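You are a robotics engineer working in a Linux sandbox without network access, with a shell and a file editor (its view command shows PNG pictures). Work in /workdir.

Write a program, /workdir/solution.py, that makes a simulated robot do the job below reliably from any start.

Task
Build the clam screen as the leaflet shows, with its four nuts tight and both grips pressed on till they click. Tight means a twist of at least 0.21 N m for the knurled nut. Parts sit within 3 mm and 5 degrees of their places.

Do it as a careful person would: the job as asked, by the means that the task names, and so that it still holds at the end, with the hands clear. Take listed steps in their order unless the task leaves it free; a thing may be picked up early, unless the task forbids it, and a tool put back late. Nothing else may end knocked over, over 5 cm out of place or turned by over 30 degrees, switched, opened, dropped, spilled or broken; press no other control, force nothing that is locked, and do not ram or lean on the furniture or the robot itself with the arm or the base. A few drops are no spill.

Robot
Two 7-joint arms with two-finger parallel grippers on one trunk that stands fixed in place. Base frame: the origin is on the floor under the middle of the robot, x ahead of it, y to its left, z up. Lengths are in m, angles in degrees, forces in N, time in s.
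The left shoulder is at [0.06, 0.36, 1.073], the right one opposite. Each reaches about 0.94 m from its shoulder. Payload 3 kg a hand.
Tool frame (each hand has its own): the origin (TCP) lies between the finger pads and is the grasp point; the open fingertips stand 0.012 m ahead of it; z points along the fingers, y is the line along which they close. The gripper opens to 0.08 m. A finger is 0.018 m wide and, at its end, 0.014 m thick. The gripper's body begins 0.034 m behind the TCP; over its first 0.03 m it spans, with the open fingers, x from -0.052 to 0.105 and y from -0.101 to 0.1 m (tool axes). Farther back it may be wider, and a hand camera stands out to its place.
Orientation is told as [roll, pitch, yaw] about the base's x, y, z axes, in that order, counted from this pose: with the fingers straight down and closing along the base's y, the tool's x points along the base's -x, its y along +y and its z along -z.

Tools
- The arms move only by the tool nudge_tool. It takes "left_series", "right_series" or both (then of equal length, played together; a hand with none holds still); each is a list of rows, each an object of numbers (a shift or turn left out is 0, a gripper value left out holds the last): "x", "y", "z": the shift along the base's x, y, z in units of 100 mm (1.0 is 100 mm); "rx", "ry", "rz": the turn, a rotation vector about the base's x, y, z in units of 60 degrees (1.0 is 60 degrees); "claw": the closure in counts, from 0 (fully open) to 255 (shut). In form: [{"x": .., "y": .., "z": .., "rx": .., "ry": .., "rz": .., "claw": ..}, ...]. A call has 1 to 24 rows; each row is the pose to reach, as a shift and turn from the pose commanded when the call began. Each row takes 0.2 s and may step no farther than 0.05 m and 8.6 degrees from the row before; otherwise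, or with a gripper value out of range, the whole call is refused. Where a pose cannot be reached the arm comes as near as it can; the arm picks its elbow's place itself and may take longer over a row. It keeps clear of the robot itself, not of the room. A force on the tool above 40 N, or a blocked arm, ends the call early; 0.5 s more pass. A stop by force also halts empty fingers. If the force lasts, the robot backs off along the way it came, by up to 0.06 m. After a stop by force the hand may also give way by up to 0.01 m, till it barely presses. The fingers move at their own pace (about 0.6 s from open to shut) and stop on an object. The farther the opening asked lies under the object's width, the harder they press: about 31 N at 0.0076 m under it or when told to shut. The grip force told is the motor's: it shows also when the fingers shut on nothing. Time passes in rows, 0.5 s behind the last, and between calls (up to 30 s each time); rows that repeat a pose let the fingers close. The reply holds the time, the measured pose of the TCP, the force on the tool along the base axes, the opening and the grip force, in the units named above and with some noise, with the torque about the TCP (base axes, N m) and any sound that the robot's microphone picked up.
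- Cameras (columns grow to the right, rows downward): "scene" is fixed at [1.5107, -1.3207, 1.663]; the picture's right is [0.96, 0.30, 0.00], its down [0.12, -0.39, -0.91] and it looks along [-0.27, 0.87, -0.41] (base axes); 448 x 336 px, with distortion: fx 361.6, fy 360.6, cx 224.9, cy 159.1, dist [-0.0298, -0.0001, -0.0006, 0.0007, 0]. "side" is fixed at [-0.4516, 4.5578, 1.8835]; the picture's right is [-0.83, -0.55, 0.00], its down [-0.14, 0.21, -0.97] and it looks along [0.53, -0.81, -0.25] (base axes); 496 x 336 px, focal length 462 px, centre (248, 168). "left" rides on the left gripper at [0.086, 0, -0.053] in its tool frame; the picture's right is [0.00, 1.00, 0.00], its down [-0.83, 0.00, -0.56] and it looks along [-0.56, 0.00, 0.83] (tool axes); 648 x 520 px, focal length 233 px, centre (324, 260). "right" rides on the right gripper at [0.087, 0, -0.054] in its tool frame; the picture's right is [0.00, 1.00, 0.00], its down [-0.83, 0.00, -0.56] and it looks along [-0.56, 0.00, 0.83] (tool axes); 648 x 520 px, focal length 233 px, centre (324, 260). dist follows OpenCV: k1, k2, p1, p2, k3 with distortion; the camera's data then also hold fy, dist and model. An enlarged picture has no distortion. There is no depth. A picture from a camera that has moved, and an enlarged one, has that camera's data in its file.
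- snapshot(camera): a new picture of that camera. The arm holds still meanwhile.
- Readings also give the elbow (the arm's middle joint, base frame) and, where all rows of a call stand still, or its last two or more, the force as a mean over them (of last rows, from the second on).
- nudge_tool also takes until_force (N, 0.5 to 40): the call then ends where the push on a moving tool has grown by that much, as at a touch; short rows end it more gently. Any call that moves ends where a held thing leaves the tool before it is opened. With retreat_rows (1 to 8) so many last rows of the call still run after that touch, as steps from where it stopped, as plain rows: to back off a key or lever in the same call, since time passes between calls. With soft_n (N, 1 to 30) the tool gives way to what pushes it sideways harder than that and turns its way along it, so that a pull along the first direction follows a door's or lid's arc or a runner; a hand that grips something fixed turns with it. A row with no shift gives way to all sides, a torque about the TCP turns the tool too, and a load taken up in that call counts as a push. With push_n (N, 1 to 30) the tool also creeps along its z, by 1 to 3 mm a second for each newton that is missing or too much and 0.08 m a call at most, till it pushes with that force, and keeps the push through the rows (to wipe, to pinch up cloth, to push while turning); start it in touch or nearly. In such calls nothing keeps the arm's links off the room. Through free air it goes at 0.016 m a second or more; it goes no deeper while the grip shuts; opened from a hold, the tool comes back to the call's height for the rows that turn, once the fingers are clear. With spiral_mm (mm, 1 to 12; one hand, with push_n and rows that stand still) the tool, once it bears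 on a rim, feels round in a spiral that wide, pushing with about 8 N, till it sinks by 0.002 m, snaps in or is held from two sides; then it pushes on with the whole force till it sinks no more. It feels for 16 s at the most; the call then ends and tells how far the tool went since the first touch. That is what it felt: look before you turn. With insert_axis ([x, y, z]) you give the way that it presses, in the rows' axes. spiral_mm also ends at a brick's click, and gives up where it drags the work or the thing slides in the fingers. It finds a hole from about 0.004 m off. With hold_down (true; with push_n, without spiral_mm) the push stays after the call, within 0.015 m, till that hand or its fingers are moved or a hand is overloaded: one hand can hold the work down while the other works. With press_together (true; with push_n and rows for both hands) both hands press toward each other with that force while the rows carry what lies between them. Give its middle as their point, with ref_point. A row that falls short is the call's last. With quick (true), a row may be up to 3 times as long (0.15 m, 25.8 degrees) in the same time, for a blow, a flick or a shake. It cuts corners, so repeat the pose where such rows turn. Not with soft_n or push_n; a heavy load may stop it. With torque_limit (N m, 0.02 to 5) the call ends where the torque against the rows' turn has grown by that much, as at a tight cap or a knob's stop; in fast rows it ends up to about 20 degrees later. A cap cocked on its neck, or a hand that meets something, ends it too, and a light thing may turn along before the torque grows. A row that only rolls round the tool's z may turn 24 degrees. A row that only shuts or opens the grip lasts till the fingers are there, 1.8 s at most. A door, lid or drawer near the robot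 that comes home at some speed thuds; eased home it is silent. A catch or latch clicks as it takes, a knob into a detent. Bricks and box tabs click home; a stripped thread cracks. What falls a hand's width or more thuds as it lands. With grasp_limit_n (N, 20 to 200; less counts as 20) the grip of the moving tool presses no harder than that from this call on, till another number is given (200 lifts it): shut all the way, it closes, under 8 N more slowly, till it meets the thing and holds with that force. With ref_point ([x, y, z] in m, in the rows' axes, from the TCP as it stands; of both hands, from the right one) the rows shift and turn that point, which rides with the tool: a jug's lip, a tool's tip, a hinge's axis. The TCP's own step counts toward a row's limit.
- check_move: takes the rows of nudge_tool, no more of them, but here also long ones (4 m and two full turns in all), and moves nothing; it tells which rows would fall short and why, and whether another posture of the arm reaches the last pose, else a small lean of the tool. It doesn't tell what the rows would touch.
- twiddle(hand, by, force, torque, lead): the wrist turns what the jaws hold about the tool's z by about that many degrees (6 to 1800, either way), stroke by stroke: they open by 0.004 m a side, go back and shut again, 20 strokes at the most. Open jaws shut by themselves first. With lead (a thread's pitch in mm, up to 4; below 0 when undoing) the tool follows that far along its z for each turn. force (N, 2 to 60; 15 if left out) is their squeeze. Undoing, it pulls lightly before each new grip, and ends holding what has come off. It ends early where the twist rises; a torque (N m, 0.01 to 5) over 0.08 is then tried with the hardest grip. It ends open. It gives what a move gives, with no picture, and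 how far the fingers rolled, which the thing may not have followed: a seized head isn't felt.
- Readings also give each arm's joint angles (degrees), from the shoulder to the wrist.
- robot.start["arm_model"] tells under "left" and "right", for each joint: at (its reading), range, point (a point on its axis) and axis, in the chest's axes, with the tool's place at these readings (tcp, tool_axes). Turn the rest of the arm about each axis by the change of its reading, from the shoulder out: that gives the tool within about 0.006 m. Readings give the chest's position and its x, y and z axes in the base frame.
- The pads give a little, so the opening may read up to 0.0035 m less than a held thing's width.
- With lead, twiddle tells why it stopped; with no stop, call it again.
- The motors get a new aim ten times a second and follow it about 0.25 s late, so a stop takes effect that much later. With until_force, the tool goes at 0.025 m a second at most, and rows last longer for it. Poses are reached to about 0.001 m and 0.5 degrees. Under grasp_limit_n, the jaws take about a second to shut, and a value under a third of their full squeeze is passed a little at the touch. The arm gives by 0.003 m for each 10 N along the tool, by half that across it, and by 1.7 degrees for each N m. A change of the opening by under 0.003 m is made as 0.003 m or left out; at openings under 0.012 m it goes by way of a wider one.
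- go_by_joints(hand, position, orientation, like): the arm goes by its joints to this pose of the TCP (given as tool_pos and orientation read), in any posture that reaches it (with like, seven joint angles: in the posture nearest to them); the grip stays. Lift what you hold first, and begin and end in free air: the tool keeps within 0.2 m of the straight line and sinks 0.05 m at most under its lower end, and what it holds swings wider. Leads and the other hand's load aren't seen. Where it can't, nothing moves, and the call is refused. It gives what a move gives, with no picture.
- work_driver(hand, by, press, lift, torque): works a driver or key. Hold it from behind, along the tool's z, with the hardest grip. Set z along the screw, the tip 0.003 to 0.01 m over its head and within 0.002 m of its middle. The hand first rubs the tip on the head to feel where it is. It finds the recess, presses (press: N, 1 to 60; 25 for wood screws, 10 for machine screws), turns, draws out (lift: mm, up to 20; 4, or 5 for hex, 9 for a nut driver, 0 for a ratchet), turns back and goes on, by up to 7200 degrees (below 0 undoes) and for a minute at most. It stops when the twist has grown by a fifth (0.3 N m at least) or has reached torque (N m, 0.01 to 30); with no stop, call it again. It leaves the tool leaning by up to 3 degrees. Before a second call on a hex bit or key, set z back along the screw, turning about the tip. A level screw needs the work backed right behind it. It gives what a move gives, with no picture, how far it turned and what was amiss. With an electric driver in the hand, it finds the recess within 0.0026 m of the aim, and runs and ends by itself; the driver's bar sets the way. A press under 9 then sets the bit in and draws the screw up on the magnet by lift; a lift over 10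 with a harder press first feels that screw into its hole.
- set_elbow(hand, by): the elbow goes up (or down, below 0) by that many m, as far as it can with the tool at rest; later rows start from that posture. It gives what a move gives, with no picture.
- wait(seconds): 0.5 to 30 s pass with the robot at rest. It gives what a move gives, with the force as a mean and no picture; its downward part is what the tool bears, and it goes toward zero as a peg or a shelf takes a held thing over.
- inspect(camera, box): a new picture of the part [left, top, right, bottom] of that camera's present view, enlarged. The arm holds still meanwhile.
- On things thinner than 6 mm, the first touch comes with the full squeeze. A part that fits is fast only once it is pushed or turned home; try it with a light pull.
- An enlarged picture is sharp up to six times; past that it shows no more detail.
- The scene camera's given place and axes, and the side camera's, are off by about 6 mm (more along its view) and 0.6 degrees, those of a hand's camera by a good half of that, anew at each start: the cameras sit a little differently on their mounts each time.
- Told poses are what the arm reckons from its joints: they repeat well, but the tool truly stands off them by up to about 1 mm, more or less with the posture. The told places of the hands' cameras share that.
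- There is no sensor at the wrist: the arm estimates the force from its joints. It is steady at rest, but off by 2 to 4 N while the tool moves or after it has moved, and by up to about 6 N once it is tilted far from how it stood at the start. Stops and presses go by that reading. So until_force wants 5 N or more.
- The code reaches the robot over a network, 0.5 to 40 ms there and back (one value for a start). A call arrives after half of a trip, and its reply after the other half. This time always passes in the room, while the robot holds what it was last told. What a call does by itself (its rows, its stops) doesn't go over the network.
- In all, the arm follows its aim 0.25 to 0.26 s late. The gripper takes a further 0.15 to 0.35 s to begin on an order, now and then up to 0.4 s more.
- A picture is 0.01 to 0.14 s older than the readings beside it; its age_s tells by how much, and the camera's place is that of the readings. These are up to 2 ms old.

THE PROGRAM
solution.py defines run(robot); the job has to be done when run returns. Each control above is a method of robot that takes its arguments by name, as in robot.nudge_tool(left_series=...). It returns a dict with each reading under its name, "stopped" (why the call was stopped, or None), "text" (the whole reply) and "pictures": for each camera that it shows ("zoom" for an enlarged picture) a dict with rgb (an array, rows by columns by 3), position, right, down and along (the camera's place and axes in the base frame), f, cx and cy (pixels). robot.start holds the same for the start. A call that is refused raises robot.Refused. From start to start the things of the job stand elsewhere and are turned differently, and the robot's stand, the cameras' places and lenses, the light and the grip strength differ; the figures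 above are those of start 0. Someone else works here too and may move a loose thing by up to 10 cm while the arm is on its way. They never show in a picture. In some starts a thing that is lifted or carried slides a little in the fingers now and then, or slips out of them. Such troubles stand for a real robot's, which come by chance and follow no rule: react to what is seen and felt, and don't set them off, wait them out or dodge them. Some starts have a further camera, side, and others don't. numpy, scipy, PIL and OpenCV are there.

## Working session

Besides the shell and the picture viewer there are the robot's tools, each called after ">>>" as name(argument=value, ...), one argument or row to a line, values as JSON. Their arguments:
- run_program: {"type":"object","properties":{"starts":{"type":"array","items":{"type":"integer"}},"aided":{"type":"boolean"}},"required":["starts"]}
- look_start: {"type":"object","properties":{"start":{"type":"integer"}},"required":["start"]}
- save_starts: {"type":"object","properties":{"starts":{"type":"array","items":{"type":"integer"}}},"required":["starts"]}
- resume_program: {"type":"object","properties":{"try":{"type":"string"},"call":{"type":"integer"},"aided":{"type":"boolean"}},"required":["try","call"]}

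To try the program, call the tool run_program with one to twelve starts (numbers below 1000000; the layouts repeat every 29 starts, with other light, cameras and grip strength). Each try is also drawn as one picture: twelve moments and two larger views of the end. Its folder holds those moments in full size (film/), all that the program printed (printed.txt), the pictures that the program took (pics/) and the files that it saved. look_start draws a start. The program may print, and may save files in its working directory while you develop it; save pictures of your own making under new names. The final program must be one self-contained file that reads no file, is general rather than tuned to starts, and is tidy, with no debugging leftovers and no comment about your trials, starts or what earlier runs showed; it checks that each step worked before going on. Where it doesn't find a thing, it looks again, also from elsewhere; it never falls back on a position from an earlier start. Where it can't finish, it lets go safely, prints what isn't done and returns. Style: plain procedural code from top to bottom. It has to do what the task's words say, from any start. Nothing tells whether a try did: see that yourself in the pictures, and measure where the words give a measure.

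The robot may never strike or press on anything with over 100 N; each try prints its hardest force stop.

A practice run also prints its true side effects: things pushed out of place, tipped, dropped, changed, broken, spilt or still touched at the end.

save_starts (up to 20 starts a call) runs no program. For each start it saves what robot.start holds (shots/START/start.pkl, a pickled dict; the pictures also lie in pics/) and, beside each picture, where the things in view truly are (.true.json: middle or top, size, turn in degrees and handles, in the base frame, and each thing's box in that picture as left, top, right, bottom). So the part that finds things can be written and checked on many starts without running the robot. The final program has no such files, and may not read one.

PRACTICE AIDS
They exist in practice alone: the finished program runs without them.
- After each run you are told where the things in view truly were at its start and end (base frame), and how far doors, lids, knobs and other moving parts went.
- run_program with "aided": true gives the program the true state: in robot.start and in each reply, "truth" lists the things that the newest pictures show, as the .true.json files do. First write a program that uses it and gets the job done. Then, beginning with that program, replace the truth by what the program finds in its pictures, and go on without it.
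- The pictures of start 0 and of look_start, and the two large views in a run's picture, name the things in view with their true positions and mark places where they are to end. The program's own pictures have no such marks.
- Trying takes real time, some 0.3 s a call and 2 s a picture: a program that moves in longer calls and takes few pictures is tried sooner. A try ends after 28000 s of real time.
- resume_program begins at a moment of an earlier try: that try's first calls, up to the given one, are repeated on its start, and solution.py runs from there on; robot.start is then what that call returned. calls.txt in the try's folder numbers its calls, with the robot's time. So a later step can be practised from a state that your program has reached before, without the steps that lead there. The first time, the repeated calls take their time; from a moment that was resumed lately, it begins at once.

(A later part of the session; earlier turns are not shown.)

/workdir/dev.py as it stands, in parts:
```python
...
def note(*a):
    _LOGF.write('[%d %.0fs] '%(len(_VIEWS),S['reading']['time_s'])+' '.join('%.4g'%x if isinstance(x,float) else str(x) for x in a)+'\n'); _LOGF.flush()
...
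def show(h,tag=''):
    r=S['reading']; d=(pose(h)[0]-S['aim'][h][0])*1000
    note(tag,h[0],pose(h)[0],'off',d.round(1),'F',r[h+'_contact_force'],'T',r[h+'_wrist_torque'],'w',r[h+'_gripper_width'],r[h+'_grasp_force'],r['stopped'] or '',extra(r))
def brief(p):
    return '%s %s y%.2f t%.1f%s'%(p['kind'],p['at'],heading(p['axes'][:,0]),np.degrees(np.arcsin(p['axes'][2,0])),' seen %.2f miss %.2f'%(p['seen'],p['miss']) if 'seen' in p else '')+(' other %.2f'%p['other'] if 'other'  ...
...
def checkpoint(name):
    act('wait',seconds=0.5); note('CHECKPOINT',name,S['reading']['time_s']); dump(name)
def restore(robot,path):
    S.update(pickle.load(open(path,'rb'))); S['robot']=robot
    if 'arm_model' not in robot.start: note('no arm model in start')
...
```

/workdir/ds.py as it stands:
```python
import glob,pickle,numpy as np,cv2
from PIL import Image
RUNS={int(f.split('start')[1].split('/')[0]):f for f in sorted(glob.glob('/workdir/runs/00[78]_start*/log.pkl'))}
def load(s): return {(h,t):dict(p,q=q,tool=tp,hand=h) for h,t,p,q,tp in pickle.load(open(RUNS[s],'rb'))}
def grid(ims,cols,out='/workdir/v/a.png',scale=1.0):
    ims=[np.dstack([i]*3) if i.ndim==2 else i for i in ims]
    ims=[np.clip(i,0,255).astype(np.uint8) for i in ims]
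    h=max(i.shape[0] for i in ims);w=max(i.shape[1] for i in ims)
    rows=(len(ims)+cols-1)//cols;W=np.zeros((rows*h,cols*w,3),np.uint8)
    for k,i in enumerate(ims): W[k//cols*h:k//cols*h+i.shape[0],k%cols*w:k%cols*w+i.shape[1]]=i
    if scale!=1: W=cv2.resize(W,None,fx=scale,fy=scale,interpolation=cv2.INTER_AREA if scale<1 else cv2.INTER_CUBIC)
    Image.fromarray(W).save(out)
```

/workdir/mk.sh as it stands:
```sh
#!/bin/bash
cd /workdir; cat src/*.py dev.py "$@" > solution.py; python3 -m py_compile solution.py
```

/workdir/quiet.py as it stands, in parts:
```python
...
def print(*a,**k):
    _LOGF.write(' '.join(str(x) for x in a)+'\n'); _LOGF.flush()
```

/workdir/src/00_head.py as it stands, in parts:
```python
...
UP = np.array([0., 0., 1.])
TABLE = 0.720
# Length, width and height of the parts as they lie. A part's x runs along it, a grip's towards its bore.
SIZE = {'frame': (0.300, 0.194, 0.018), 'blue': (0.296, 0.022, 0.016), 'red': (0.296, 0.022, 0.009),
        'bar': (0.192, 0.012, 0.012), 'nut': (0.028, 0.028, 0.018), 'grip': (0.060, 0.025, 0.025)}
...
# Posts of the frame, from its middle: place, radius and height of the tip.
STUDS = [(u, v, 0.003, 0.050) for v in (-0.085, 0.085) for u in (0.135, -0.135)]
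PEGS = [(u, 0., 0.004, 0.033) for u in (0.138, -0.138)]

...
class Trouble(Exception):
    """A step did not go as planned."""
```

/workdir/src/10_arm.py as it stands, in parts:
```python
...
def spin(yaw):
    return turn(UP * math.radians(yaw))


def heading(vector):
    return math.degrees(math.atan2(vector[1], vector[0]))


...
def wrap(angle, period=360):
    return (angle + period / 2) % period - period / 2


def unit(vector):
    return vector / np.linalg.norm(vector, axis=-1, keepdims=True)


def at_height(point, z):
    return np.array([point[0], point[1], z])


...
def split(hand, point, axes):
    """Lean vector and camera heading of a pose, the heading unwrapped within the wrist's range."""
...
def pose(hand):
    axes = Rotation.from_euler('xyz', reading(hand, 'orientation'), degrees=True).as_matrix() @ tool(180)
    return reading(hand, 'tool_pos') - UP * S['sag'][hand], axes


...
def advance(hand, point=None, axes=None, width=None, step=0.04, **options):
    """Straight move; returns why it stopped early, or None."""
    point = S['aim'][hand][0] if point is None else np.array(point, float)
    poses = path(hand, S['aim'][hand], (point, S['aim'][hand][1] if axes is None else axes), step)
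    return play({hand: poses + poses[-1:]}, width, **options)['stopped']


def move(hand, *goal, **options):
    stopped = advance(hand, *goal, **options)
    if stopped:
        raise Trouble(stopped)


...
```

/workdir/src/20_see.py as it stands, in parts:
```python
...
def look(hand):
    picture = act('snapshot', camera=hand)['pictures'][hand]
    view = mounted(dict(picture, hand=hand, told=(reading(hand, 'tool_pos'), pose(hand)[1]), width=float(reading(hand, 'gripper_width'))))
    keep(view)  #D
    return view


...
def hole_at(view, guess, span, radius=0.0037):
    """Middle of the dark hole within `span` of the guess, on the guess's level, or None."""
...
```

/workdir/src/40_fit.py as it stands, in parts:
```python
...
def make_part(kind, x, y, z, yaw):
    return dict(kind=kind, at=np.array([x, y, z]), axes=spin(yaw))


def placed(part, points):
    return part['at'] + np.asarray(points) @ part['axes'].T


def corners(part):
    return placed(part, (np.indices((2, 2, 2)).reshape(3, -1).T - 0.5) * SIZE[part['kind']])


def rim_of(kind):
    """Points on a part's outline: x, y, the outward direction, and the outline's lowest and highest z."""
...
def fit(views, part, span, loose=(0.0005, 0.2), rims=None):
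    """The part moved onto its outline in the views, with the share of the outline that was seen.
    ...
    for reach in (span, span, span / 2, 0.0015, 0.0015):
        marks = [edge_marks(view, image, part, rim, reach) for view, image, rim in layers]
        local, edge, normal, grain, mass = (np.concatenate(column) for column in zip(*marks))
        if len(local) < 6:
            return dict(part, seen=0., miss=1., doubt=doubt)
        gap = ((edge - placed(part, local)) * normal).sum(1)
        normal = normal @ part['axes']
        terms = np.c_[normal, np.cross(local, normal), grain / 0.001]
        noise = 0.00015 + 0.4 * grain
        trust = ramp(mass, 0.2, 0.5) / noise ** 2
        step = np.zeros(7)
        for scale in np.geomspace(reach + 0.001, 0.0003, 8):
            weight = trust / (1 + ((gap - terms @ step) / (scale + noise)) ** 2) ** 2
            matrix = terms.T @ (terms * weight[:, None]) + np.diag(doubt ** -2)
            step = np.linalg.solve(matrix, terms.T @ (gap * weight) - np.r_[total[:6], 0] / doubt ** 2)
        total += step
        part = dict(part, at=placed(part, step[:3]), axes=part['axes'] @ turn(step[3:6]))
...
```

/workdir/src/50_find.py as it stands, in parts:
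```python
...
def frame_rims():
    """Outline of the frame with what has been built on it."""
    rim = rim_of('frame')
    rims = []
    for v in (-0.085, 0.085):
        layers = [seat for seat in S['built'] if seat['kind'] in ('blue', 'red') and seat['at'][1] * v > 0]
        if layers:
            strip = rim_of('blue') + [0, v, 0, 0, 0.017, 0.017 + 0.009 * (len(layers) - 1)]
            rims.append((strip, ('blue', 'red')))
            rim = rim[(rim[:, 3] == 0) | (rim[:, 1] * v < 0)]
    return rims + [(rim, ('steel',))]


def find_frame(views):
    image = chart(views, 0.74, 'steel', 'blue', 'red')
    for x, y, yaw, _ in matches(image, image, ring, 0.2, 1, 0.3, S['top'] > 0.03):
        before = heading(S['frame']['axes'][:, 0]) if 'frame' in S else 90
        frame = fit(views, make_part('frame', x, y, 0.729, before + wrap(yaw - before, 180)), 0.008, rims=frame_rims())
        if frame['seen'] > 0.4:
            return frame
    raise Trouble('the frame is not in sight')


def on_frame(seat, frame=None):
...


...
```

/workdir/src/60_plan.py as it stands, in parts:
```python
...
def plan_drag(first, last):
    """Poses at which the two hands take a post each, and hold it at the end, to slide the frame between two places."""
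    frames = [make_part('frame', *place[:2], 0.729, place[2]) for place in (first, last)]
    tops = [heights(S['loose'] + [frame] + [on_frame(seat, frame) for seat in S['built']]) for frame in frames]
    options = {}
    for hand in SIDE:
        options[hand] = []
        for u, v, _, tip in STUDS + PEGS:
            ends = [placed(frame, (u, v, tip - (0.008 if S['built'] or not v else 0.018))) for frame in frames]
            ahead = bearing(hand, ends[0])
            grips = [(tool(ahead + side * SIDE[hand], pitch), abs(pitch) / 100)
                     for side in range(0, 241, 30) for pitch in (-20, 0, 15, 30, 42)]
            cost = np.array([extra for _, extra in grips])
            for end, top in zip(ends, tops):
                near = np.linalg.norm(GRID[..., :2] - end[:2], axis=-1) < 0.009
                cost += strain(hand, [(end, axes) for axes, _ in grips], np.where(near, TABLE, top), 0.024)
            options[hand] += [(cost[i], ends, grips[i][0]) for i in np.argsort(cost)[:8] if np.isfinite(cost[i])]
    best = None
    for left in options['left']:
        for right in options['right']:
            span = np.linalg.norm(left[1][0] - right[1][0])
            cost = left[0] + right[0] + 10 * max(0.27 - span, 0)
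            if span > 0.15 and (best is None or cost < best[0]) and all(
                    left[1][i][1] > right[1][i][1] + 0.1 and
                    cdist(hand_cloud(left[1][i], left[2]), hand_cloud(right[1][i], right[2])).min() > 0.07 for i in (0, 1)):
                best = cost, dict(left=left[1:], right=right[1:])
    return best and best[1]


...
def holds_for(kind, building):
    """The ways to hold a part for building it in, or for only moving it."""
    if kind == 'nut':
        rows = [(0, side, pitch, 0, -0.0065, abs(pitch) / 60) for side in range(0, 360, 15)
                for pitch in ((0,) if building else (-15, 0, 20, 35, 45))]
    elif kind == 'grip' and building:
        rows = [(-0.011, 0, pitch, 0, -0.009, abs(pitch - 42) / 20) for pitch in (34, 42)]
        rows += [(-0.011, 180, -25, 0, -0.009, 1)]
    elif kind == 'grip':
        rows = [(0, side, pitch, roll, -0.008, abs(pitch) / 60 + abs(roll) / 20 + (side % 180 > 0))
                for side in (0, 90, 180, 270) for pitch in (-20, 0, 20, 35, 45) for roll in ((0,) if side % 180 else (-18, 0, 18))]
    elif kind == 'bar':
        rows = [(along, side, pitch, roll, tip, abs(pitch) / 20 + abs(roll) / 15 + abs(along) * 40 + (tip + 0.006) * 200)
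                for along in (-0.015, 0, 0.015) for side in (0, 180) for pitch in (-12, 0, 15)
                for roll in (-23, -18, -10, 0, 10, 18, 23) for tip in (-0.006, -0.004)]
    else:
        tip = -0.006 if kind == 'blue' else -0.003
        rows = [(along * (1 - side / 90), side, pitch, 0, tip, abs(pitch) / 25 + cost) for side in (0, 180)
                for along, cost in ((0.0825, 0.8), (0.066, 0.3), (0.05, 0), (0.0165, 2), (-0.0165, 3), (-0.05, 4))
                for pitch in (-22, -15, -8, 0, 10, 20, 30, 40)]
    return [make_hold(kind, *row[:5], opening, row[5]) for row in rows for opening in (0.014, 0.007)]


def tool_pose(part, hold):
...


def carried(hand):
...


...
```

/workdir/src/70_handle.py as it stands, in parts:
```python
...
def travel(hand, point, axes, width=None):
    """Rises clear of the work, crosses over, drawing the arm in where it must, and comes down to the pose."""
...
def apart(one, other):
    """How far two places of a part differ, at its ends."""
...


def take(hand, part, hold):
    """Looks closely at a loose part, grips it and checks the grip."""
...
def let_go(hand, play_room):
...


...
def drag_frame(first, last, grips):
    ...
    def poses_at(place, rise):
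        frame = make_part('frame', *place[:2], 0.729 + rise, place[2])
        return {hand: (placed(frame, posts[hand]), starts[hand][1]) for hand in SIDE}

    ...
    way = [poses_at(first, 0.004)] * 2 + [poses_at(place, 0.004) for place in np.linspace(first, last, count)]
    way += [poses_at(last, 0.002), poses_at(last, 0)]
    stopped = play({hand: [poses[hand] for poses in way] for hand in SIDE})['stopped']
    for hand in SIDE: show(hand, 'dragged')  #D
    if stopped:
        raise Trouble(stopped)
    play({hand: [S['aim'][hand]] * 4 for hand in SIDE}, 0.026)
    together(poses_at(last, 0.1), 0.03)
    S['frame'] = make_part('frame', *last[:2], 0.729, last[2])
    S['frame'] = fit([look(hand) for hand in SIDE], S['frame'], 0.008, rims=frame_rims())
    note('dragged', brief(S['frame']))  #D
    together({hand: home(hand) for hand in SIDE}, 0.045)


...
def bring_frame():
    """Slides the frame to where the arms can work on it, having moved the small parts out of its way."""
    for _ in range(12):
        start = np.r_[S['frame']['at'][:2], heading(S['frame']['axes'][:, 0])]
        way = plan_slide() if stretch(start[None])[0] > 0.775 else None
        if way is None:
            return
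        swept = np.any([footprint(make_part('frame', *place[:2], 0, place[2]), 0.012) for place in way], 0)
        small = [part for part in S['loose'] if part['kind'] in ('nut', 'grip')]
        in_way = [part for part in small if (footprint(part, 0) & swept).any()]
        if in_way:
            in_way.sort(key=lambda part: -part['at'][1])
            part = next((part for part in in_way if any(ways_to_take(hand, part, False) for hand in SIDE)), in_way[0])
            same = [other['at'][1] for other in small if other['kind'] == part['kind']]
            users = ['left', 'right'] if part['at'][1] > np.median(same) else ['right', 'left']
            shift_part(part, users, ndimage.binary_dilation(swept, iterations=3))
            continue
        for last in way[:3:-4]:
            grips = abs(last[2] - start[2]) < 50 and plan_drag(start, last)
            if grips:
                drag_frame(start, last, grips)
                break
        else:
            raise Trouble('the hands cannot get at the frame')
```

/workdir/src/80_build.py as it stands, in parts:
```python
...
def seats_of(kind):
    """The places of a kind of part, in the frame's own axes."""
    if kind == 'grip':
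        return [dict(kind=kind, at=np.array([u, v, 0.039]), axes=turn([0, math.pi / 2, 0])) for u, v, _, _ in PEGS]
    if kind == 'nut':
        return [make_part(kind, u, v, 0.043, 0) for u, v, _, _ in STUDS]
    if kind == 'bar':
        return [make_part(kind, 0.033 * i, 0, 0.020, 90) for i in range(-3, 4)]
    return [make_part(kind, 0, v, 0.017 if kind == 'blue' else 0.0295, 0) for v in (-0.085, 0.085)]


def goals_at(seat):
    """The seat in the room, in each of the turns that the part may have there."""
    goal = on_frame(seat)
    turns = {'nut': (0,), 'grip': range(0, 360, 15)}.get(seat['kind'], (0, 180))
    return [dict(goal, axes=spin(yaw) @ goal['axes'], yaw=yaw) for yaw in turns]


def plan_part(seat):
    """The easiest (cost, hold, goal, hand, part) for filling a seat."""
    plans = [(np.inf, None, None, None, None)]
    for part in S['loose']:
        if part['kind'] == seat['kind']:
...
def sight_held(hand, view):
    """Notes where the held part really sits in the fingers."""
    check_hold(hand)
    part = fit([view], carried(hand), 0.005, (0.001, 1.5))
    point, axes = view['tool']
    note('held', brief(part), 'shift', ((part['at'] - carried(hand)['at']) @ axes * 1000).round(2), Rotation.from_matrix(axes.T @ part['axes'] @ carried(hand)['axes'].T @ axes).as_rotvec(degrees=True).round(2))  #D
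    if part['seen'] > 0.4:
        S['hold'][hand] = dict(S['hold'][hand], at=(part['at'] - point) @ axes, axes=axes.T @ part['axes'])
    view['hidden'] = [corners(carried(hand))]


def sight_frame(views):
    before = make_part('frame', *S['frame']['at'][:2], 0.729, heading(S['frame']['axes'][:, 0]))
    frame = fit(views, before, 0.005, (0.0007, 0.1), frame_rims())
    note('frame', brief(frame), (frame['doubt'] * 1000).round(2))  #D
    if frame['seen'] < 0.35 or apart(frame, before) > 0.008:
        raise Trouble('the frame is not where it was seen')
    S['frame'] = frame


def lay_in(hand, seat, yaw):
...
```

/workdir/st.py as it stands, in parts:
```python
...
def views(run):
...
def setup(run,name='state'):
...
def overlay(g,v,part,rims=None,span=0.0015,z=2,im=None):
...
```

```bash
cd /workdir && sed -n '1,3p;/CHECKPOINT frame/,$p' runs/012_start2/log.txt | cut -c1-200 | head -64
```

```text
[10 36s] cal right [6, 6, 5, 5] 17 [-1.1 -0.6  5.4] [0.02 0.15 0.19] dz -0.4 res 0.15 0.37 sd [0.3 0.3 0.4 2.1 1.  1.1 0.3]
[17 61s] cal left [7, 6, 6, 7] 19 [ 1.4 -0.   1. ] [-0.25 -0.04  0.11] dz -0.3 res 0.12 0.48 sd [0.2 0.3 0.3 1.4 1.  0.9 0.2]
[17 61s] ['stopped', 'text', 'taken', 'truth', 'pictures']
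[33 222s] CHECKPOINT frame 222.3
[33 222s] plan 0 left blue [0.7408 0.3206 0.7403] y8.59 t-0.0 seen 0.92 miss 0.86 blue [0.7455 0.003  0.7464] y92.15 t0.1 [-0.05   0.     0.006]
[35 227s] take left blue [0.7408 0.3206 0.7403] y8.59 t-0.0 seen 0.92 miss 0.86 -> blue [0.7398 0.3208 0.7397] y8.60 t0.4 seen 0.76 miss 1.23 hold [-0.05   0.     0.006] 0.036 0
[35 233s] gripped l [0.7891 0.3277 0.7464] off [-0.1 -0.5  0.3] F [0.2, 1.2, 0.1] T [-0.23, -0.15, 0.07] w 0.0216 41.6  
[36 238s] held blue [ 0.6754 -0.0002  0.7993] y92.21 t-0.2 seen 1.00 miss 0.10 shift [-0.23 -0.04  0.51] [-0.   -0.49 -0.01]
[37 239s] held blue [0.7457 0.0031 0.8002] y92.15 t0.0 seen 1.00 miss 0.06 shift [-0.    0.06  0.31] [ 0.    0.1  -0.04]
[37 239s] frame frame [ 0.661  -0.0002  0.7299] y92.26 t0.1 seen 1.00 miss 0.15 [0.06 0.1  0.1  0.1  1.09 1.05 0.06]
[37 240s] angle [-0.15 -0.11 -0.11]
[37 240s] entry l [0.7437 0.0532 0.7986] off [-0.3 -0.1  0.4] F [-0.8, 1.4, -1.8] T [-0.14, -0.06, 0.05] w 0.0216 41.8  
[38 242s] in l [0.7442 0.0531 0.7865] off [ 0.2 -0.2  0.3] F [-1.1, 0.0, 0.1] T [-0.07, -0.11, -0.09] w 0.0216 41.8  
[39 245s] down l [0.744  0.0532 0.7546] off [-0.  -0.1  0.4] F [-0.5, 1.5, -0.1] T [-0.3, 0.02, 0.06] w 0.0216 41.8  
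[40 248s] plan 0.0009576 left blue [0.7439 0.4469 0.7273] y2.28 t0.1 seen 0.99 miss 0.61 blue [ 0.5761 -0.0035  0.7469] y92.26 t0.1 [-0.05   0.     0.006]
[42 253s] take left blue [0.7439 0.4469 0.7273] y2.28 t0.1 seen 0.99 miss 0.61 -> blue [0.7435 0.4458 0.7271] y2.26 t0.2 seen 0.78 miss 0.99 hold [-0.05   0.     0.006] 0.036 0.0009576
[42 258s] gripped l [0.7933 0.4474 0.7337] off [-0.1 -0.4  0.3] F [-0.8, -0.1, 1.2] T [-0.05, -0.23, 0.07] w 0.0216 41.6  
[43 264s] held blue [ 0.6452 -0.0014  0.7991] y91.77 t-0.1 seen 1.00 miss 0.09 shift [-0.  -0.1  0.4] [ 0.   -0.28  0.03]
[44 266s] held blue [ 0.5758 -0.0039  0.7998] y92.26 t0.1 seen 1.00 miss 0.05 shift [-0.   -0.    0.22] [-0.    0.08  0.01]
[44 266s] frame frame [ 0.6622 -0.0004  0.7319] y92.08 t0.0 seen 0.76 miss 1.28 [0.06 0.13 0.14 0.1  1.33 1.1  0.09]
[44 267s] angle [0.1  0.   0.18]
[44 267s] entry l [0.576 0.046 0.8  ] off [ 0.5 -0.4  0.2] F [-0.1, 1.5, -0.6] T [-0.14, -0.03, -0.03] w 0.0216 41.9  
[45 269s] in l [0.5753 0.0459 0.7924] off [0. 0. 0.] F [0.4, 2.4, -0.5] T [-0.18, 0.02, -0.16] w 0.0216 42.9 stopped in row 8 (left hand): the force on the tool changed by as much as was asked; the co
[46 269s] down l [0.5753 0.0459 0.7924] off [0. 0. 0.] F [0.4, 2.4, -0.5] T [-0.18, 0.02, -0.16] w 0.0216 42.9 stopped in row 8 (left hand): the force on the tool changed by as much as was asked; the 
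[48 272s] held blue [ 0.6474 -0.0005  0.7989] y92.28 t0.2 seen 1.00 miss 0.06 shift [-0.    0.03  0.25] [-0.    0.12 -0.02]
[49 273s] held blue [ 0.5776 -0.003   0.7994] y92.26 t0.3 seen 1.00 miss 0.03 shift [-0.   -0.04  0.17] [-0.    0.07  0.02]
[49 273s] frame frame [ 0.6622 -0.0002  0.732 ] y92.07 t0.0 seen 0.78 miss 1.17 [0.06 0.13 0.14 0.1  1.35 1.07 0.09]
[49 274s] angle [-0.11  0.1   0.19]
[49 274s] entry l [0.5755 0.0464 0.7993] off [-0.  -0.3 -0.7] F [-1.3, 0.6, -1.7] T [0.05, -0.16, 0.08] w 0.0216 42.2  
[50 276s] in l [0.5754 0.0467 0.788 ] off [-0.1 -0.  -0. ] F [-1.3, 0.4, -0.5] T [-0.04, -0.07, 0.05] w 0.0216 42.1  
[51 279s] down l [0.5755 0.0474 0.7558] off [-0.   0.7 -0.2] F [-1.4, 0.8, -0.7] T [-0.12, -0.07, -0.03] w 0.0216 41.9  
[52 283s] CHECKPOINT blue 283.4
[52 283s] plan 0 right bar [ 0.6497 -0.2873  0.7403] y84.08 t0.0 seen 0.70 miss 1.70 bar [ 0.6634 -0.0332  0.752 ] y-177.93 t0.0 [0.    0.    0.006]
[54 292s] take right bar [ 0.6497 -0.2873  0.7403] y84.08 t0.0 seen 0.70 miss 1.70 -> bar [ 0.6499 -0.2875  0.7394] y84.40 t0.4 seen 0.97 miss 0.61 hold [0.    0.    0.006] 0.026 0
[54 297s] gripped r [ 0.6496 -0.2876  0.7447] off [-0.3 -0.1 -0.7] F [-0.2, 1.7, 2.9] T [-0.11, -0.05, 0.2] w 0.0112 41.9  
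[55 302s] held bar [0.6616 0.0006 0.7984] y-179.24 t-1.5 seen 0.80 miss 1.49 shift [ 0.01 -0.93 -1.01] [0.   1.52 1.14]
[56 304s] held bar [ 0.6637 -0.0333  0.7984] y-178.07 t-0.8 seen 0.90 miss 1.09 shift [-0.02  0.06 -0.79] [-0.02  0.89 -0.06]
[56 304s] frame frame [ 0.6598 -0.0009  0.7301] y92.01 t0.1 seen 0.71 miss 1.77 [0.19 0.06 0.06 0.1  1.15 0.76 0.07]
[56 306s] angle [ 0.   -0.21 -0.09]
[56 306s] entry r [ 0.6616 -0.0345  0.7676] off [ 0.4  0.3 -0.7] F [0.5, 0.3, 0.9] T [-0.04, 0.05, -0.01] w 0.0112 42.3  
[57 308s] in r [ 0.6616 -0.034   0.7586] off [0.4 0.8 2.3] F [1.2, 1.2, 5.1] T [-0.05, 0.14, -0.03] w 0.0112 41.4  
[58 309s] down r [ 0.6616 -0.034   0.7586] off [0.4 0.8 4.3] F [-0.6, 0.2, 8.6] T [-0.05, 0.09, -0.08] w 0.0112 42.1  
[60 312s] held bar [ 0.6601 -0.0015  0.7977] y-177.80 t-0.6 seen 0.80 miss 1.55 shift [-0.04  0.59 -0.57] [-0.02  0.43 -0.28]
[61 314s] held bar [ 0.6608 -0.0331  0.7984] y-178.32 t-0.6 seen 0.90 miss 1.02 shift [-0.02 -0.63 -0.66] [0.02 0.48 0.51]
[61 314s] frame frame [ 0.6597 -0.0014  0.7302] y92.06 t0.2 seen 0.72 miss 1.63 [0.19 0.06 0.06 0.1  1.12 0.74 0.07]
[61 316s] angle [ 0.06 -0.01  0.11]
[61 316s] entry r [ 0.6613 -0.0347  0.7661] off [ 0.1  0.6 -0.9] F [2.1, 2.6, 0.9] T [-0.17, 0.25, 0.13] w 0.0112 42.1  
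[62 318s] in r [ 0.6616 -0.034   0.7586] off [0. 0. 0.] F [1.6, 1.2, 1.5] T [0.04, 0.17, 0.13] w 0.0112 42.4 stopped in row 8 (right hand): the force on the tool changed by as much as was asked; the c
[63 318s] down r [ 0.6616 -0.034   0.7586] off [0. 0. 0.] F [1.6, 1.2, 1.5] T [0.04, 0.17, 0.13] w 0.0112 42.4 stopped in row 8 (right hand): the force on the tool changed by as much as was asked; the
[65 322s] held bar [ 0.6592 -0.0026  0.7981] y-176.71 t-0.4 seen 0.80 miss 1.36 shift [-0.05  0.78 -0.54] [-0.06  0.33 -0.92]
[66 323s] held bar [ 0.6612 -0.0349  0.7977] y-178.31 t-0.1 seen 0.90 miss 1.16 shift [-0.02 -0.67 -0.46] [0.04 0.02 0.61]
[66 323s] frame frame [ 0.6599 -0.0013  0.7302] y92.16 t0.2 seen 0.70 miss 1.73 [0.2  0.06 0.06 0.1  1.13 0.83 0.07]
[66 325s] angle [-0.14 -0.07  0.03]
[66 325s] entry r [ 0.6615 -0.0354  0.7659] off [ 0.  -0.3 -0.1] F [0.8, 2.1, 0.3] T [-0.28, 0.1, 0.17] w 0.0112 41.9  
[67 328s] in r [ 0.6618 -0.0343  0.7582] off [0. 0. 0.] F [0.0, 0.9, 1.3] T [-0.1, -0.05, 0.03] w 0.0112 42 stopped in row 8 (right hand): the force on the tool changed by as much as was asked; the co
[68 328s] down r [ 0.6618 -0.0343  0.7582] off [0. 0. 0.] F [0.0, 0.9, 1.3] T [-0.1, -0.05, 0.03] w 0.0112 42 stopped in row 8 (right hand): the force on the tool changed by as much as was asked; the 
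[70 330s] held bar [ 0.6599 -0.0023  0.7982] y-176.89 t0.2 seen 0.80 miss 1.26 shift [-0.04  0.66 -0.37] [-0.05 -0.13 -0.74]
[71 332s] held bar [ 0.6614 -0.034   0.7979] y-177.63 t0.5 seen 0.90 miss 1.07 shift [-0.02 -0.35 -0.27] [ 0.02 -0.28  0.35]
[71 332s] frame frame [ 0.6597 -0.0007  0.7303] y92.12 t0.1 seen 0.68 miss 1.68 [0.2  0.06 0.06 0.1  1.15 0.85 0.06]
[71 334s] angle [ 0.13 -0.05  0.15]
[71 334s] entry r [ 0.6615 -0.0343  0.7652] off [ 0.3 -0.1 -0.3] F [-1.3, 0.6, -0.2] T [0.01, -0.19, 0.04] w 0.0112 42.2  
[72 336s] in r [ 0.6618 -0.0338  0.7584] off [0. 0. 0.] F [-2.1, 0.9, 3.1] T [-0.11, -0.09, 0.02] w 0.0112 42.2 stopped in row 8 (right hand): the force on the tool changed by as much as was asked; th
[73 336s] down r [ 0.6618 -0.0338  0.7584] off [0. 0. 0.] F [-2.1, 0.9, 3.1] T [-0.11, -0.09, 0.02] w 0.0112 42.2 stopped in row 8 (right hand): the force on the tool changed by as much as was asked; 
[74 338s] Traceback (most recent call last):
```

```bash
cd /workdir && python3 -c "
from st import *
V=views('012');grid([V[i]['rgb'] for i in (53,55,57,44)],2)"
```

```text
(no output)
```

View /workdir/v/a.png

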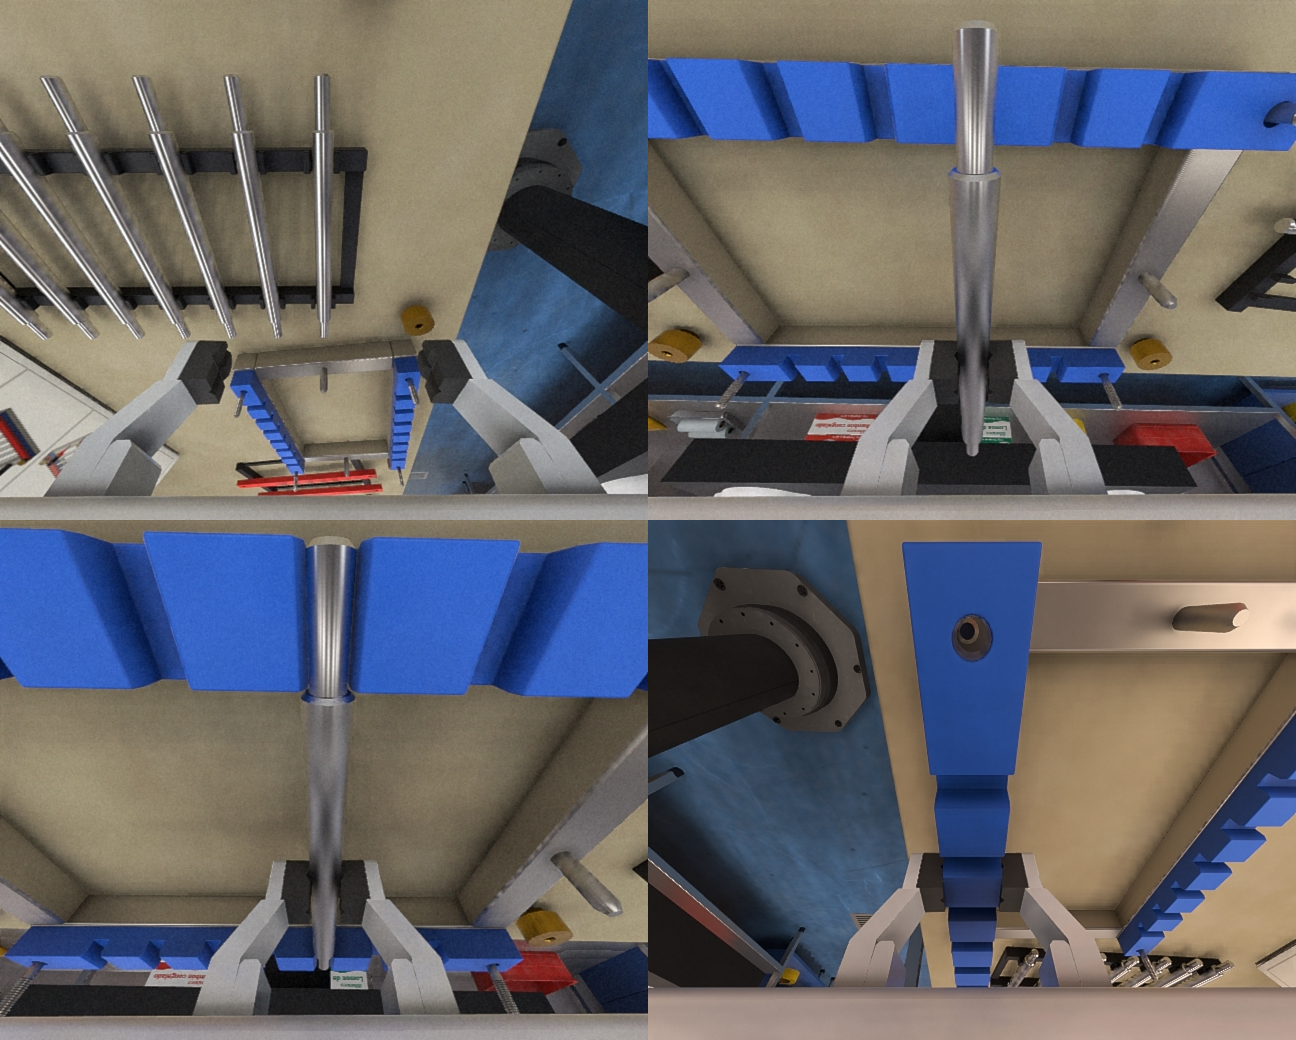

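```bash
cd /workdir && cat >> st.py <<'EOF'
EOF
cat > t14.py <<'EOF'
from st import *
g,S,V=setup('012');globals().update({k:x for k,x in g.items() if k not in('S',)})
F=make_part('frame',0.661,-0.0005,0.73,92.1)
def frim(w,z):
    rows = [(u, 0.085 + s * w, 0, s) for u in np.arange(0.008, 0.121, 0.016) for s in (1, -1)]
    rows += [(0.138 + s * w, v, s, 0) for v in np.arange(0.012, 0.065, 0.01) for s in (1, -1)]
    return np.array([(a * x, b * y, a * nx, b * ny, z,z) for x, y, nx, ny in rows for a in (1, -1) for b in (1, -1)])
def hid(i,h,kind,at):
    v=V[i];p,a=v['tool'];v['hidden']=[corners(dict(kind=kind,at=p+a@at,axes=a))];return v
A=[hid(i,'left','blue',[-.05,0,.006]) for i in (36,37)]
for w in (0.0110,0.0113,0.0116,0.012):
    f=fit(A,F,0.004,(0.003,0.1),[(frim(w,0.01),('steel',))]);print(w,brief(f))
A=[hid(i,'left','blue',[-.05,0,.006]) for i in (43,44,47,48)]
r=frim(0.0113,0.01);r1=r[(r[:,3]==0)|(r[:,1]>0)]
print(brief(fit(A,F,0.004,(0.003,0.1),[(r1,('steel',))])))
print(brief(fit(A,dict(make_part('blue',*placed(F,[0,-.085,.018]),92.1)),0.004,(0.003,0.1))))
A=[hid(i,'right','bar',[0,0,.006]) for i in (54,55,59,60)]
print(brief(fit(A,F,0.004,(0.003,0.1),[(r[r[:,3]==0],('steel',))])))
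for v in (-.085,.085): print(brief(fit(A,dict(make_part('blue',*placed(F,[0,v,.018]),92.1)),0.004,(0.003,0.1))))
both=np.concatenate([rim_of('blue')+[0,v,0,0,.018,.018] for v in (-.085,.085)])
f=fit(A,F,0.004,(0.003,0.1),[(both,('blue',))]);print(brief(f))
rims=[(both,('blue',)),(r[r[:,3]==0],('steel',))]
f=fit(A,F,0.004,(0.003,0.1),rims);print(brief(f))
grid([overlay(g,A[1],f,rims)[:900]],1)
EOF
python3 t14.py
```

```text
0.011 frame [0.6682 0.0001 0.7338] y92.19 t0.1 seen 1.00 miss 0.22
0.0113 frame [ 0.6646 -0.0001  0.7314] y92.20 t0.0 seen 1.00 miss 0.18
0.0116 frame [ 0.6613 -0.0002  0.729 ] y92.20 t0.0 seen 1.00 miss 0.18
0.012 frame [ 0.6569 -0.0004  0.726 ] y92.20 t0.0 seen 0.99 miss 0.30
frame [ 0.6629 -0.0002  0.7322] y92.10 t-0.0 seen 1.00 miss 0.33
blue [0.7466 0.0032 0.7481] y91.98 t-0.0 seen 0.97 miss 0.47
frame [ 0.661  -0.0007  0.7292] y92.15 t-0.0 seen 0.99 miss 0.27
blue [0.7448 0.0026 0.7466] y91.89 t-0.0 seen 1.00 miss 0.12
blue [ 0.5749 -0.004   0.7492] y91.97 t-0.0 seen 0.92 miss 0.95
frame [ 0.6599 -0.0012  0.7311] y91.90 t0.0 seen 0.92 miss 1.03
frame [ 0.6597 -0.0014  0.7291] y92.06 t0.2 seen 0.72 miss 1.63
```

View /workdir/v/a.png

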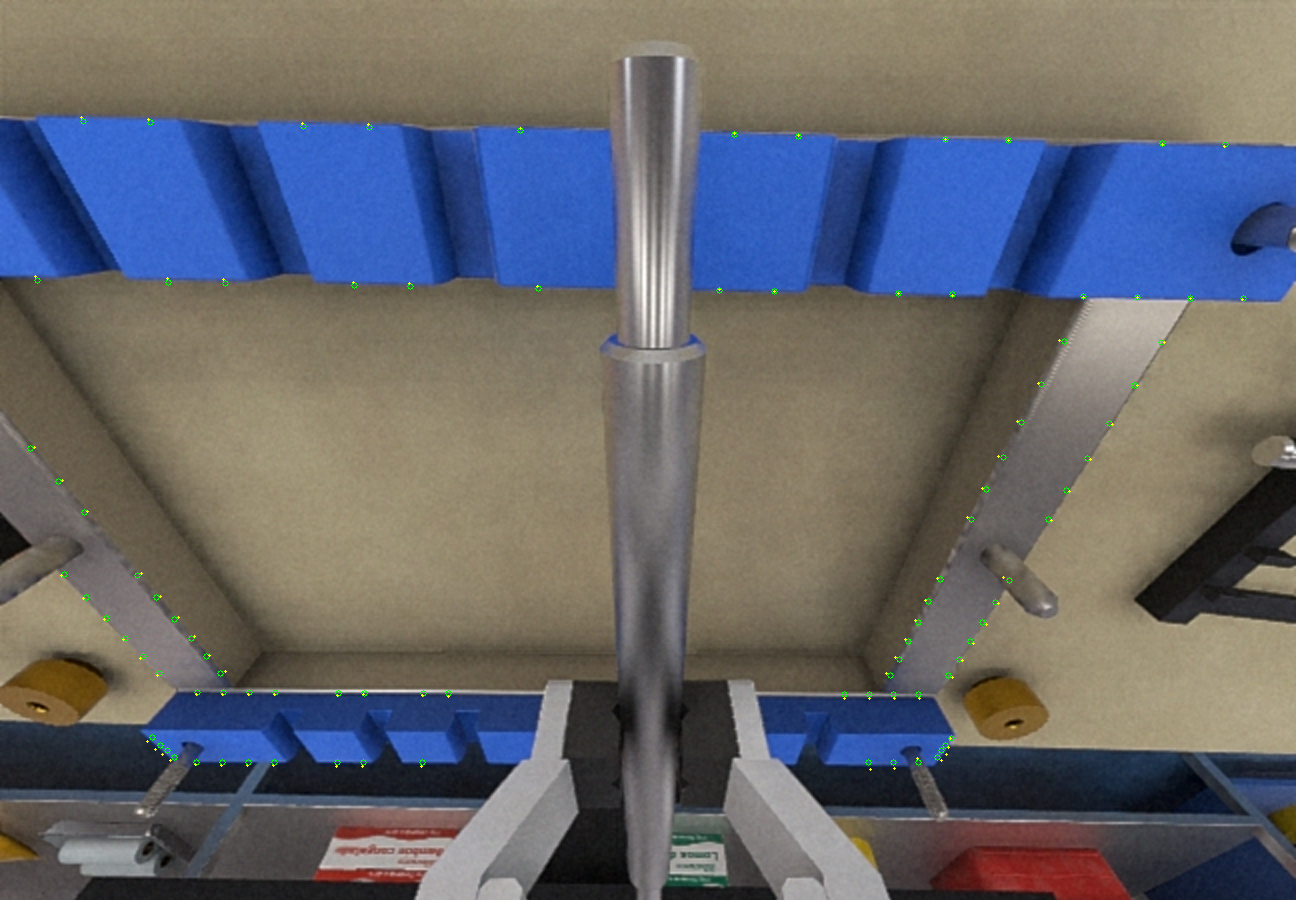

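```bash
cd /workdir && sed -i 's/(36,37)/(35,36)/; s/(43,44,47,48)/(43,44,46,47)/' t14.py && sed -i 's/(43,44,46,47)/(42,43,46,47)/' t14.py && cat >> t14.py <<'EOF'
print('left joint')
A=[hid(i,'left','blue',[-.05,0,.006]) for i in (42,43)]
for lv in (0.009,0.010):
  r=frim(0.0115,lv);f=fit(A,F,0.004,(0.003,0.1),[(rim_of('blue')+[0,-.085,0,0,.018,.018],('blue',)),(r[(r[:,3]==0)|(r[:,1]>0)],('steel',))]);print(brief(f))
A=[hid(i,'right','bar',[0,0,.006]) for i in (54,55,59,60)]
for lv in (0.008,0.009,0.010):
  r=frim(0.0115,lv);f=fit(A,F,0.004,(0.003,0.1),[(both,('blue',)),(r[r[:,3]==0],('steel',))]);print(brief(f))
# stud tip seen from the left hand
for i in (36,43,47):
    v=V[i];st=placed(F,(0.135,-.085 if i==36 else .085,0.049));print(hole_at(v,st,0.002,0.0021))
EOF
python3 t14.py
```

```text
0.011 frame [ 0.6611 -0.0001  0.7289] y92.25 t0.1 seen 1.00 miss 0.37
0.0113 frame [ 0.6611 -0.0002  0.7289] y92.26 t0.1 seen 1.00 miss 0.15
0.0116 frame [ 0.6611 -0.0002  0.7289] y92.27 t0.0 seen 1.00 miss 0.14
0.012 frame [ 0.661  -0.0002  0.729 ] y92.27 t-0.0 seen 1.00 miss 0.41
frame [ 0.6626 -0.0003  0.7317] y92.14 t-0.1 seen 1.00 miss 0.35
blue [0.7463 0.0031 0.7482] y91.90 t-0.1 seen 0.95 miss 0.52
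frame [ 0.661  -0.0007  0.7292] y92.15 t-0.0 seen 0.99 miss 0.27
blue [0.7448 0.0026 0.7466] y91.89 t-0.0 seen 1.00 miss 0.12
blue [ 0.5749 -0.004   0.7492] y91.97 t-0.0 seen 0.92 miss 0.95
frame [ 0.6599 -0.0012  0.7311] y91.90 t0.0 seen 0.92 miss 1.03
frame [ 0.6597 -0.0014  0.7291] y92.06 t0.2 seen 0.72 miss 1.63
left joint
frame [ 0.6617 -0.0005  0.7313] y92.06 t-0.0 seen 0.76 miss 1.24
frame [ 0.662  -0.0004  0.7309] y92.08 t-0.0 seen 0.77 miss 1.25
frame [ 0.6598 -0.0006  0.731 ] y92.04 t-0.1 seen 0.90 miss 1.37
frame [ 0.6597 -0.0008  0.7302] y92.04 t-0.0 seen 0.81 miss 1.46
frame [ 0.6598 -0.0014  0.7291] y92.03 t0.3 seen 0.73 miss 1.58
None
None
None
```

```bash
cd /workdir && cat > ed.py <<'EOF'
def sub(f,a,b,n=1):
    f='/workdir/src/'+f if not f.startswith('/') else f
    import glob; f=glob.glob(f+'*')[0]
    s=open(f).read(); assert s.count(a)>=1,(f,a); assert n==0 or s.count(a)==n,(f,a,s.count(a)); open(f,'w').write(s.replace(a,b))
def func(f,name,new):
    import glob,re; f=glob.glob('/workdir/src/'+f+'*')[0]; s=open(f).read()
    i=s.index('def '+name+'('); m=re.search(r'\n\n\n',s[i:]); j=i+m.end() if m else len(s)
    open(f,'w').write(s[:i]+(new.strip('\n')+'\n\n\n' if new.strip() else '')+s[j:])
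def add(f,new):
    import glob; f=glob.glob('/workdir/src/'+f+'*')[0]; open(f,'a').write(new.strip('\n')+'\n\n\n')
EOF
python3 - <<'EOF'
from ed import *
sub('00',"(0.300, 0.194, 0.018)","(0.300, 0.194, 0.020)")
sub('00',"0.003, 0.050)","0.003, 0.049)");sub('00',"0.004, 0.033)","0.004, 0.032)")
sub('40',"0.0113","0.0115",2)
sub('40',"def placed(",'''def make_frame(place, rise=0.):
    return make_part('frame', *place[:2], TABLE + 0.01 + rise, place[2])


def place_of(part):
    return np.r_[part['at'][:2], heading(part['axes'][:, 0])]


def placed(''')
sub('50',"0.017, 0.017 + 0.009","0.018, 0.018 + 0.009")
sub('50',"make_part('frame', x, y, 0.729, before + wrap(yaw - before, 180))","make_frame((x, y, before + wrap(yaw - before, 180)))")
sub('60',"np.r_[S['frame']['at'][:2], heading(S['frame']['axes'][:, 0])]","place_of(S['frame'])")
sub('60',"make_part('frame', *place[:2], 0.729, place[2])","make_frame(place)")
sub('70',"np.r_[S['frame']['at'][:2], heading(S['frame']['axes'][:, 0])]","place_of(S['frame'])")
sub('70',"make_part('frame', *place[:2], 0.729 + rise, place[2])","make_frame(place, rise)")
sub('70',"make_part('frame', *last[:2], 0.729, last[2])","make_frame(last)")
sub('70',"make_part('frame', *place[:2], 0, place[2])","make_frame(place)")
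sub('80',"0.039]","0.040]");sub('80',"0.043,","0.044,");sub('80',"0.020, 90","0.022, 90");sub('80',"0.017 if kind == 'blue' else 0.0295","0.018 if kind == 'blue' else 0.0305")
func('80','goals_at','''
def goals_at(seat):
    """The seat in the room, in each of the turns that the part may have there."""
    turns = range(0, 360, 20) if seat['kind'] in ('nut', 'grip') else (0, 180)
    return [seat_goal(seat, yaw) for yaw in turns]


def seat_goal(seat, yaw, rise=0.):
    goal = on_frame(seat)
    return dict(goal, at=goal['at'] + UP * rise, axes=spin(yaw) @ goal['axes'], yaw=yaw)
''')
func('80','sight_frame','''
def sight_frame(views):
    before = make_frame(place_of(S['frame']))
    frame = fit(views, before, 0.005, (0.00002, 0.01), frame_rims())
    note('frame', brief(frame), (frame['doubt'] * 1000).round(2))  #D
    if frame['seen'] < 0.35 or apart(frame, before) > 0.008:
        raise Trouble('the frame is not where it was seen')
    S['frame'] = frame
''')
sub('40',"noise = 0.00015 + 0.4 * grain","noise = 0.00015 + 0.4 * grain + 0.0003 * np.abs(normal[:, 2])")
func('80','lay_in','''
def hover(hand, seat, yaw):
    """Brings the held part over its seat, measuring it and the frame on the way."""
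    rise = 0.791 - corners(on_frame(seat))[:, 2].min()
    views = []
    for aside in (0.045, 0):
        point, axes = tool_pose(seat_goal(seat, yaw, rise), S['hold'][hand])
        across = unit(at_height(axes[:, 1], 0)) * aside
        travel(hand, min(point + across, point - across, key=lambda p: np.linalg.norm(p - S['frame']['at'])), axes)
        views.append(look(hand))
        sight_held(hand, views[-1])
    sight_frame(views)


def lay_in(hand, seat, yaw):
    """Lowers the strip or bar in the hand into its seat."""
    def pose_over(rise):
        return tool_pose(seat_goal(seat, yaw, rise), S['hold'][hand])

    kind = seat['kind']
    entry = {'blue': 0.039, 'red': 0.023, 'bar': 0.010}[kind]
    for attempt in range(4):
        hover(hand, seat, yaw)
        move(hand, *pose_over(entry + 0.003), step=0.005)
        note('angle', Rotation.from_matrix(pose(hand)[1] @ S['aim'][hand][1].T).as_rotvec(degrees=True).round(2)); show(hand, 'entry')  #D
        stopped = advance(hand, *pose_over(entry - 0.008), step=0.002, until_force=8)
        if not stopped:
            advance(hand, *pose_over(0), step=0.003, until_force=8)
        show(hand, 'down')  #D
        if pose(hand)[0][2] - pose_over(0)[0][2] < 0.0025:
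            let_go(hand, 0.007)
            S['built'].append(seat)
            return
        move(hand, pose_over(entry + 0.008)[0], step=0.005)
    raise Trouble('a %s does not go into its seat' % kind)
''')
sub('80',"    part = fit([view], carried(hand), 0.005, (0.001, 1.5))","    part = fit([view], carried(hand), 0.005, (0.001, 1.5)) if S['hold'][hand]['kind'] != 'bar' else dict(carried(hand), seen=0., miss=0.)")
sub('60',"for along in (-0.015, 0, 0.015) for side in (0, 180)","for along in (-0.015, 0, 0.015) for side in (0, 180)")
sub('60',"rows = [(along, side, pitch, roll, tip, abs(pitch) / 20 + abs(roll) / 15 + abs(along) * 40 + (tip + 0.006) * 200)\n                for along in (-0.015, 0, 0.015)","rows = [(along * (1 - side / 90), side, pitch, roll, tip,\n                 abs(pitch) / 20 + abs(roll) / 15 + abs(along - 0.008) * 40 + (tip + 0.006) * 200)\n                for along in (-0.015, 0, 0.008, 0.02)")
EOF
cat >> dev.py <<'EOF'
def dev_build(kinds,seats=None):
    for kind in kinds:
      for seat in seats or seats_of(kind):
        if any(s['kind']==kind and np.allclose(s['at'][:2],seat['at'][:2]) for s in S['built']): continue
        cost,hold,goal,hand,part=plan_part(seat)
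        if hand is None: note('no plan',brief(seat));continue
        note('plan',cost,hand,brief(part),brief(goal),hold['at'],np.degrees(split(hand,*tool_pose(part,hold))[0]).round())
        take(hand,part,hold)
        move(hand,S['aim'][hand][0]+UP*0.02,step=0.005)
        {'nut':lambda *a:screw_on(*a),'grip':lambda *a:press_on(*a)}.get(kind,lay_in)(hand,seat,goal['yaw'])
      checkpoint(kind)
EOF
cat > e4.py <<'EOF'
@guarded
def run(robot):
    restore(robot,'/workdir/runs/012_start2/blue.pkl')
    S['built']=seats_of('blue');S['frame']=make_frame(place_of(S['frame']))
    dev_build(['bar','red'])
EOF
./mk.sh e4.py; grep -n wait runs/012_start2/calls.txt
```

```text
116:116 222.3 s wait
167:167 283.4 s wait
```

>>> resume_program(
  try="012_start2",
  call=167,
  aided=true,
)

```text
start 2: the program ran to its end; ended at 538 s after 162 calls; force stops 0; side effects: none; picture: runs/013_start2/film.png
truly, at the start (base frame, m): screen frame middle [0.776, 0.0, 0.749], turned 92.0 degrees; notched strip middle [0.743, 0.445, 0.728], turned 2.0 degrees; clamp strip middle [0.747, 0.266, 0.736], turned 9.0 degrees; notched strip middle [0.739, 0.32, 0.74], turned 9.0 degrees; clamp strip middle [0.731, 0.373, 0.736], turned 9.0 degrees; screen bar middle [0.651, -0.288, 0.738], turned -6.0 degrees; screen bar middle [0.693, -0.292, 0.738], turned -6.0 degrees; screen bar middle [0.736, -0.296, 0.738], turned -6.0 degrees; screen bar middle [0.779, -0.3, 0.738], turned -6.0 degrees; screen bar middle [0.822, -0.304, 0.738], turned -6.0 degrees; screen bar middle [0.865, -0.308, 0.738], turned -6.0 degrees; screen bar middle [0.909, -0.313, 0.738], turned 174.0 degrees; hand grip middle [0.604, 0.03, 0.732], turned 154.0 degrees; hand grip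 middle [0.591, -0.104, 0.732], turned 93.0 degrees; knurled nut middle [0.572, -0.195, 0.729], turned 60.0 degrees; knurled nut middle [0.639, -0.034, 0.729], turned 101.0 degrees
truly, at the end (base frame, m): screen frame middle [0.661, -0.001, 0.749], turned 92.0 degrees; notched strip middle [0.575, -0.004, 0.748], turned 92.0 degrees; clamp strip middle [0.575, -0.003, 0.76], turned 92.0 degrees; notched strip middle [0.745, 0.002, 0.748], turned 92.0 degrees; clamp strip middle [0.745, 0.003, 0.76], turned 92.0 degrees; screen bar middle [0.664, -0.101, 0.752], turned 92.0 degrees; screen bar middle [0.663, -0.067, 0.752], turned -88.0 degrees; screen bar middle [0.66, -0.002, 0.752], turned 92.0 degrees; screen bar middle [0.661, -0.035, 0.752], turned 92.0 degrees; screen bar middle [0.659, 0.031, 0.752], turned 92.0 degrees; screen bar middle [0.658, 0.064, 0.752], turned -88.0 degrees; screen bar middle [0.657, 0.097, 0.752], turned 92.0 degrees; hand grip middle [0.69, 0.519, 0.732], turned -66.0 degrees; hand grip middle [0.695, -0.457, 0.732], turned -89.0 degrees; knurled nut middle [0.572, -0.195, 0.729], turned 60.0 degrees; knurled nut middle [0.616, -0.428, 0.729], turned 69.0 degrees
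```

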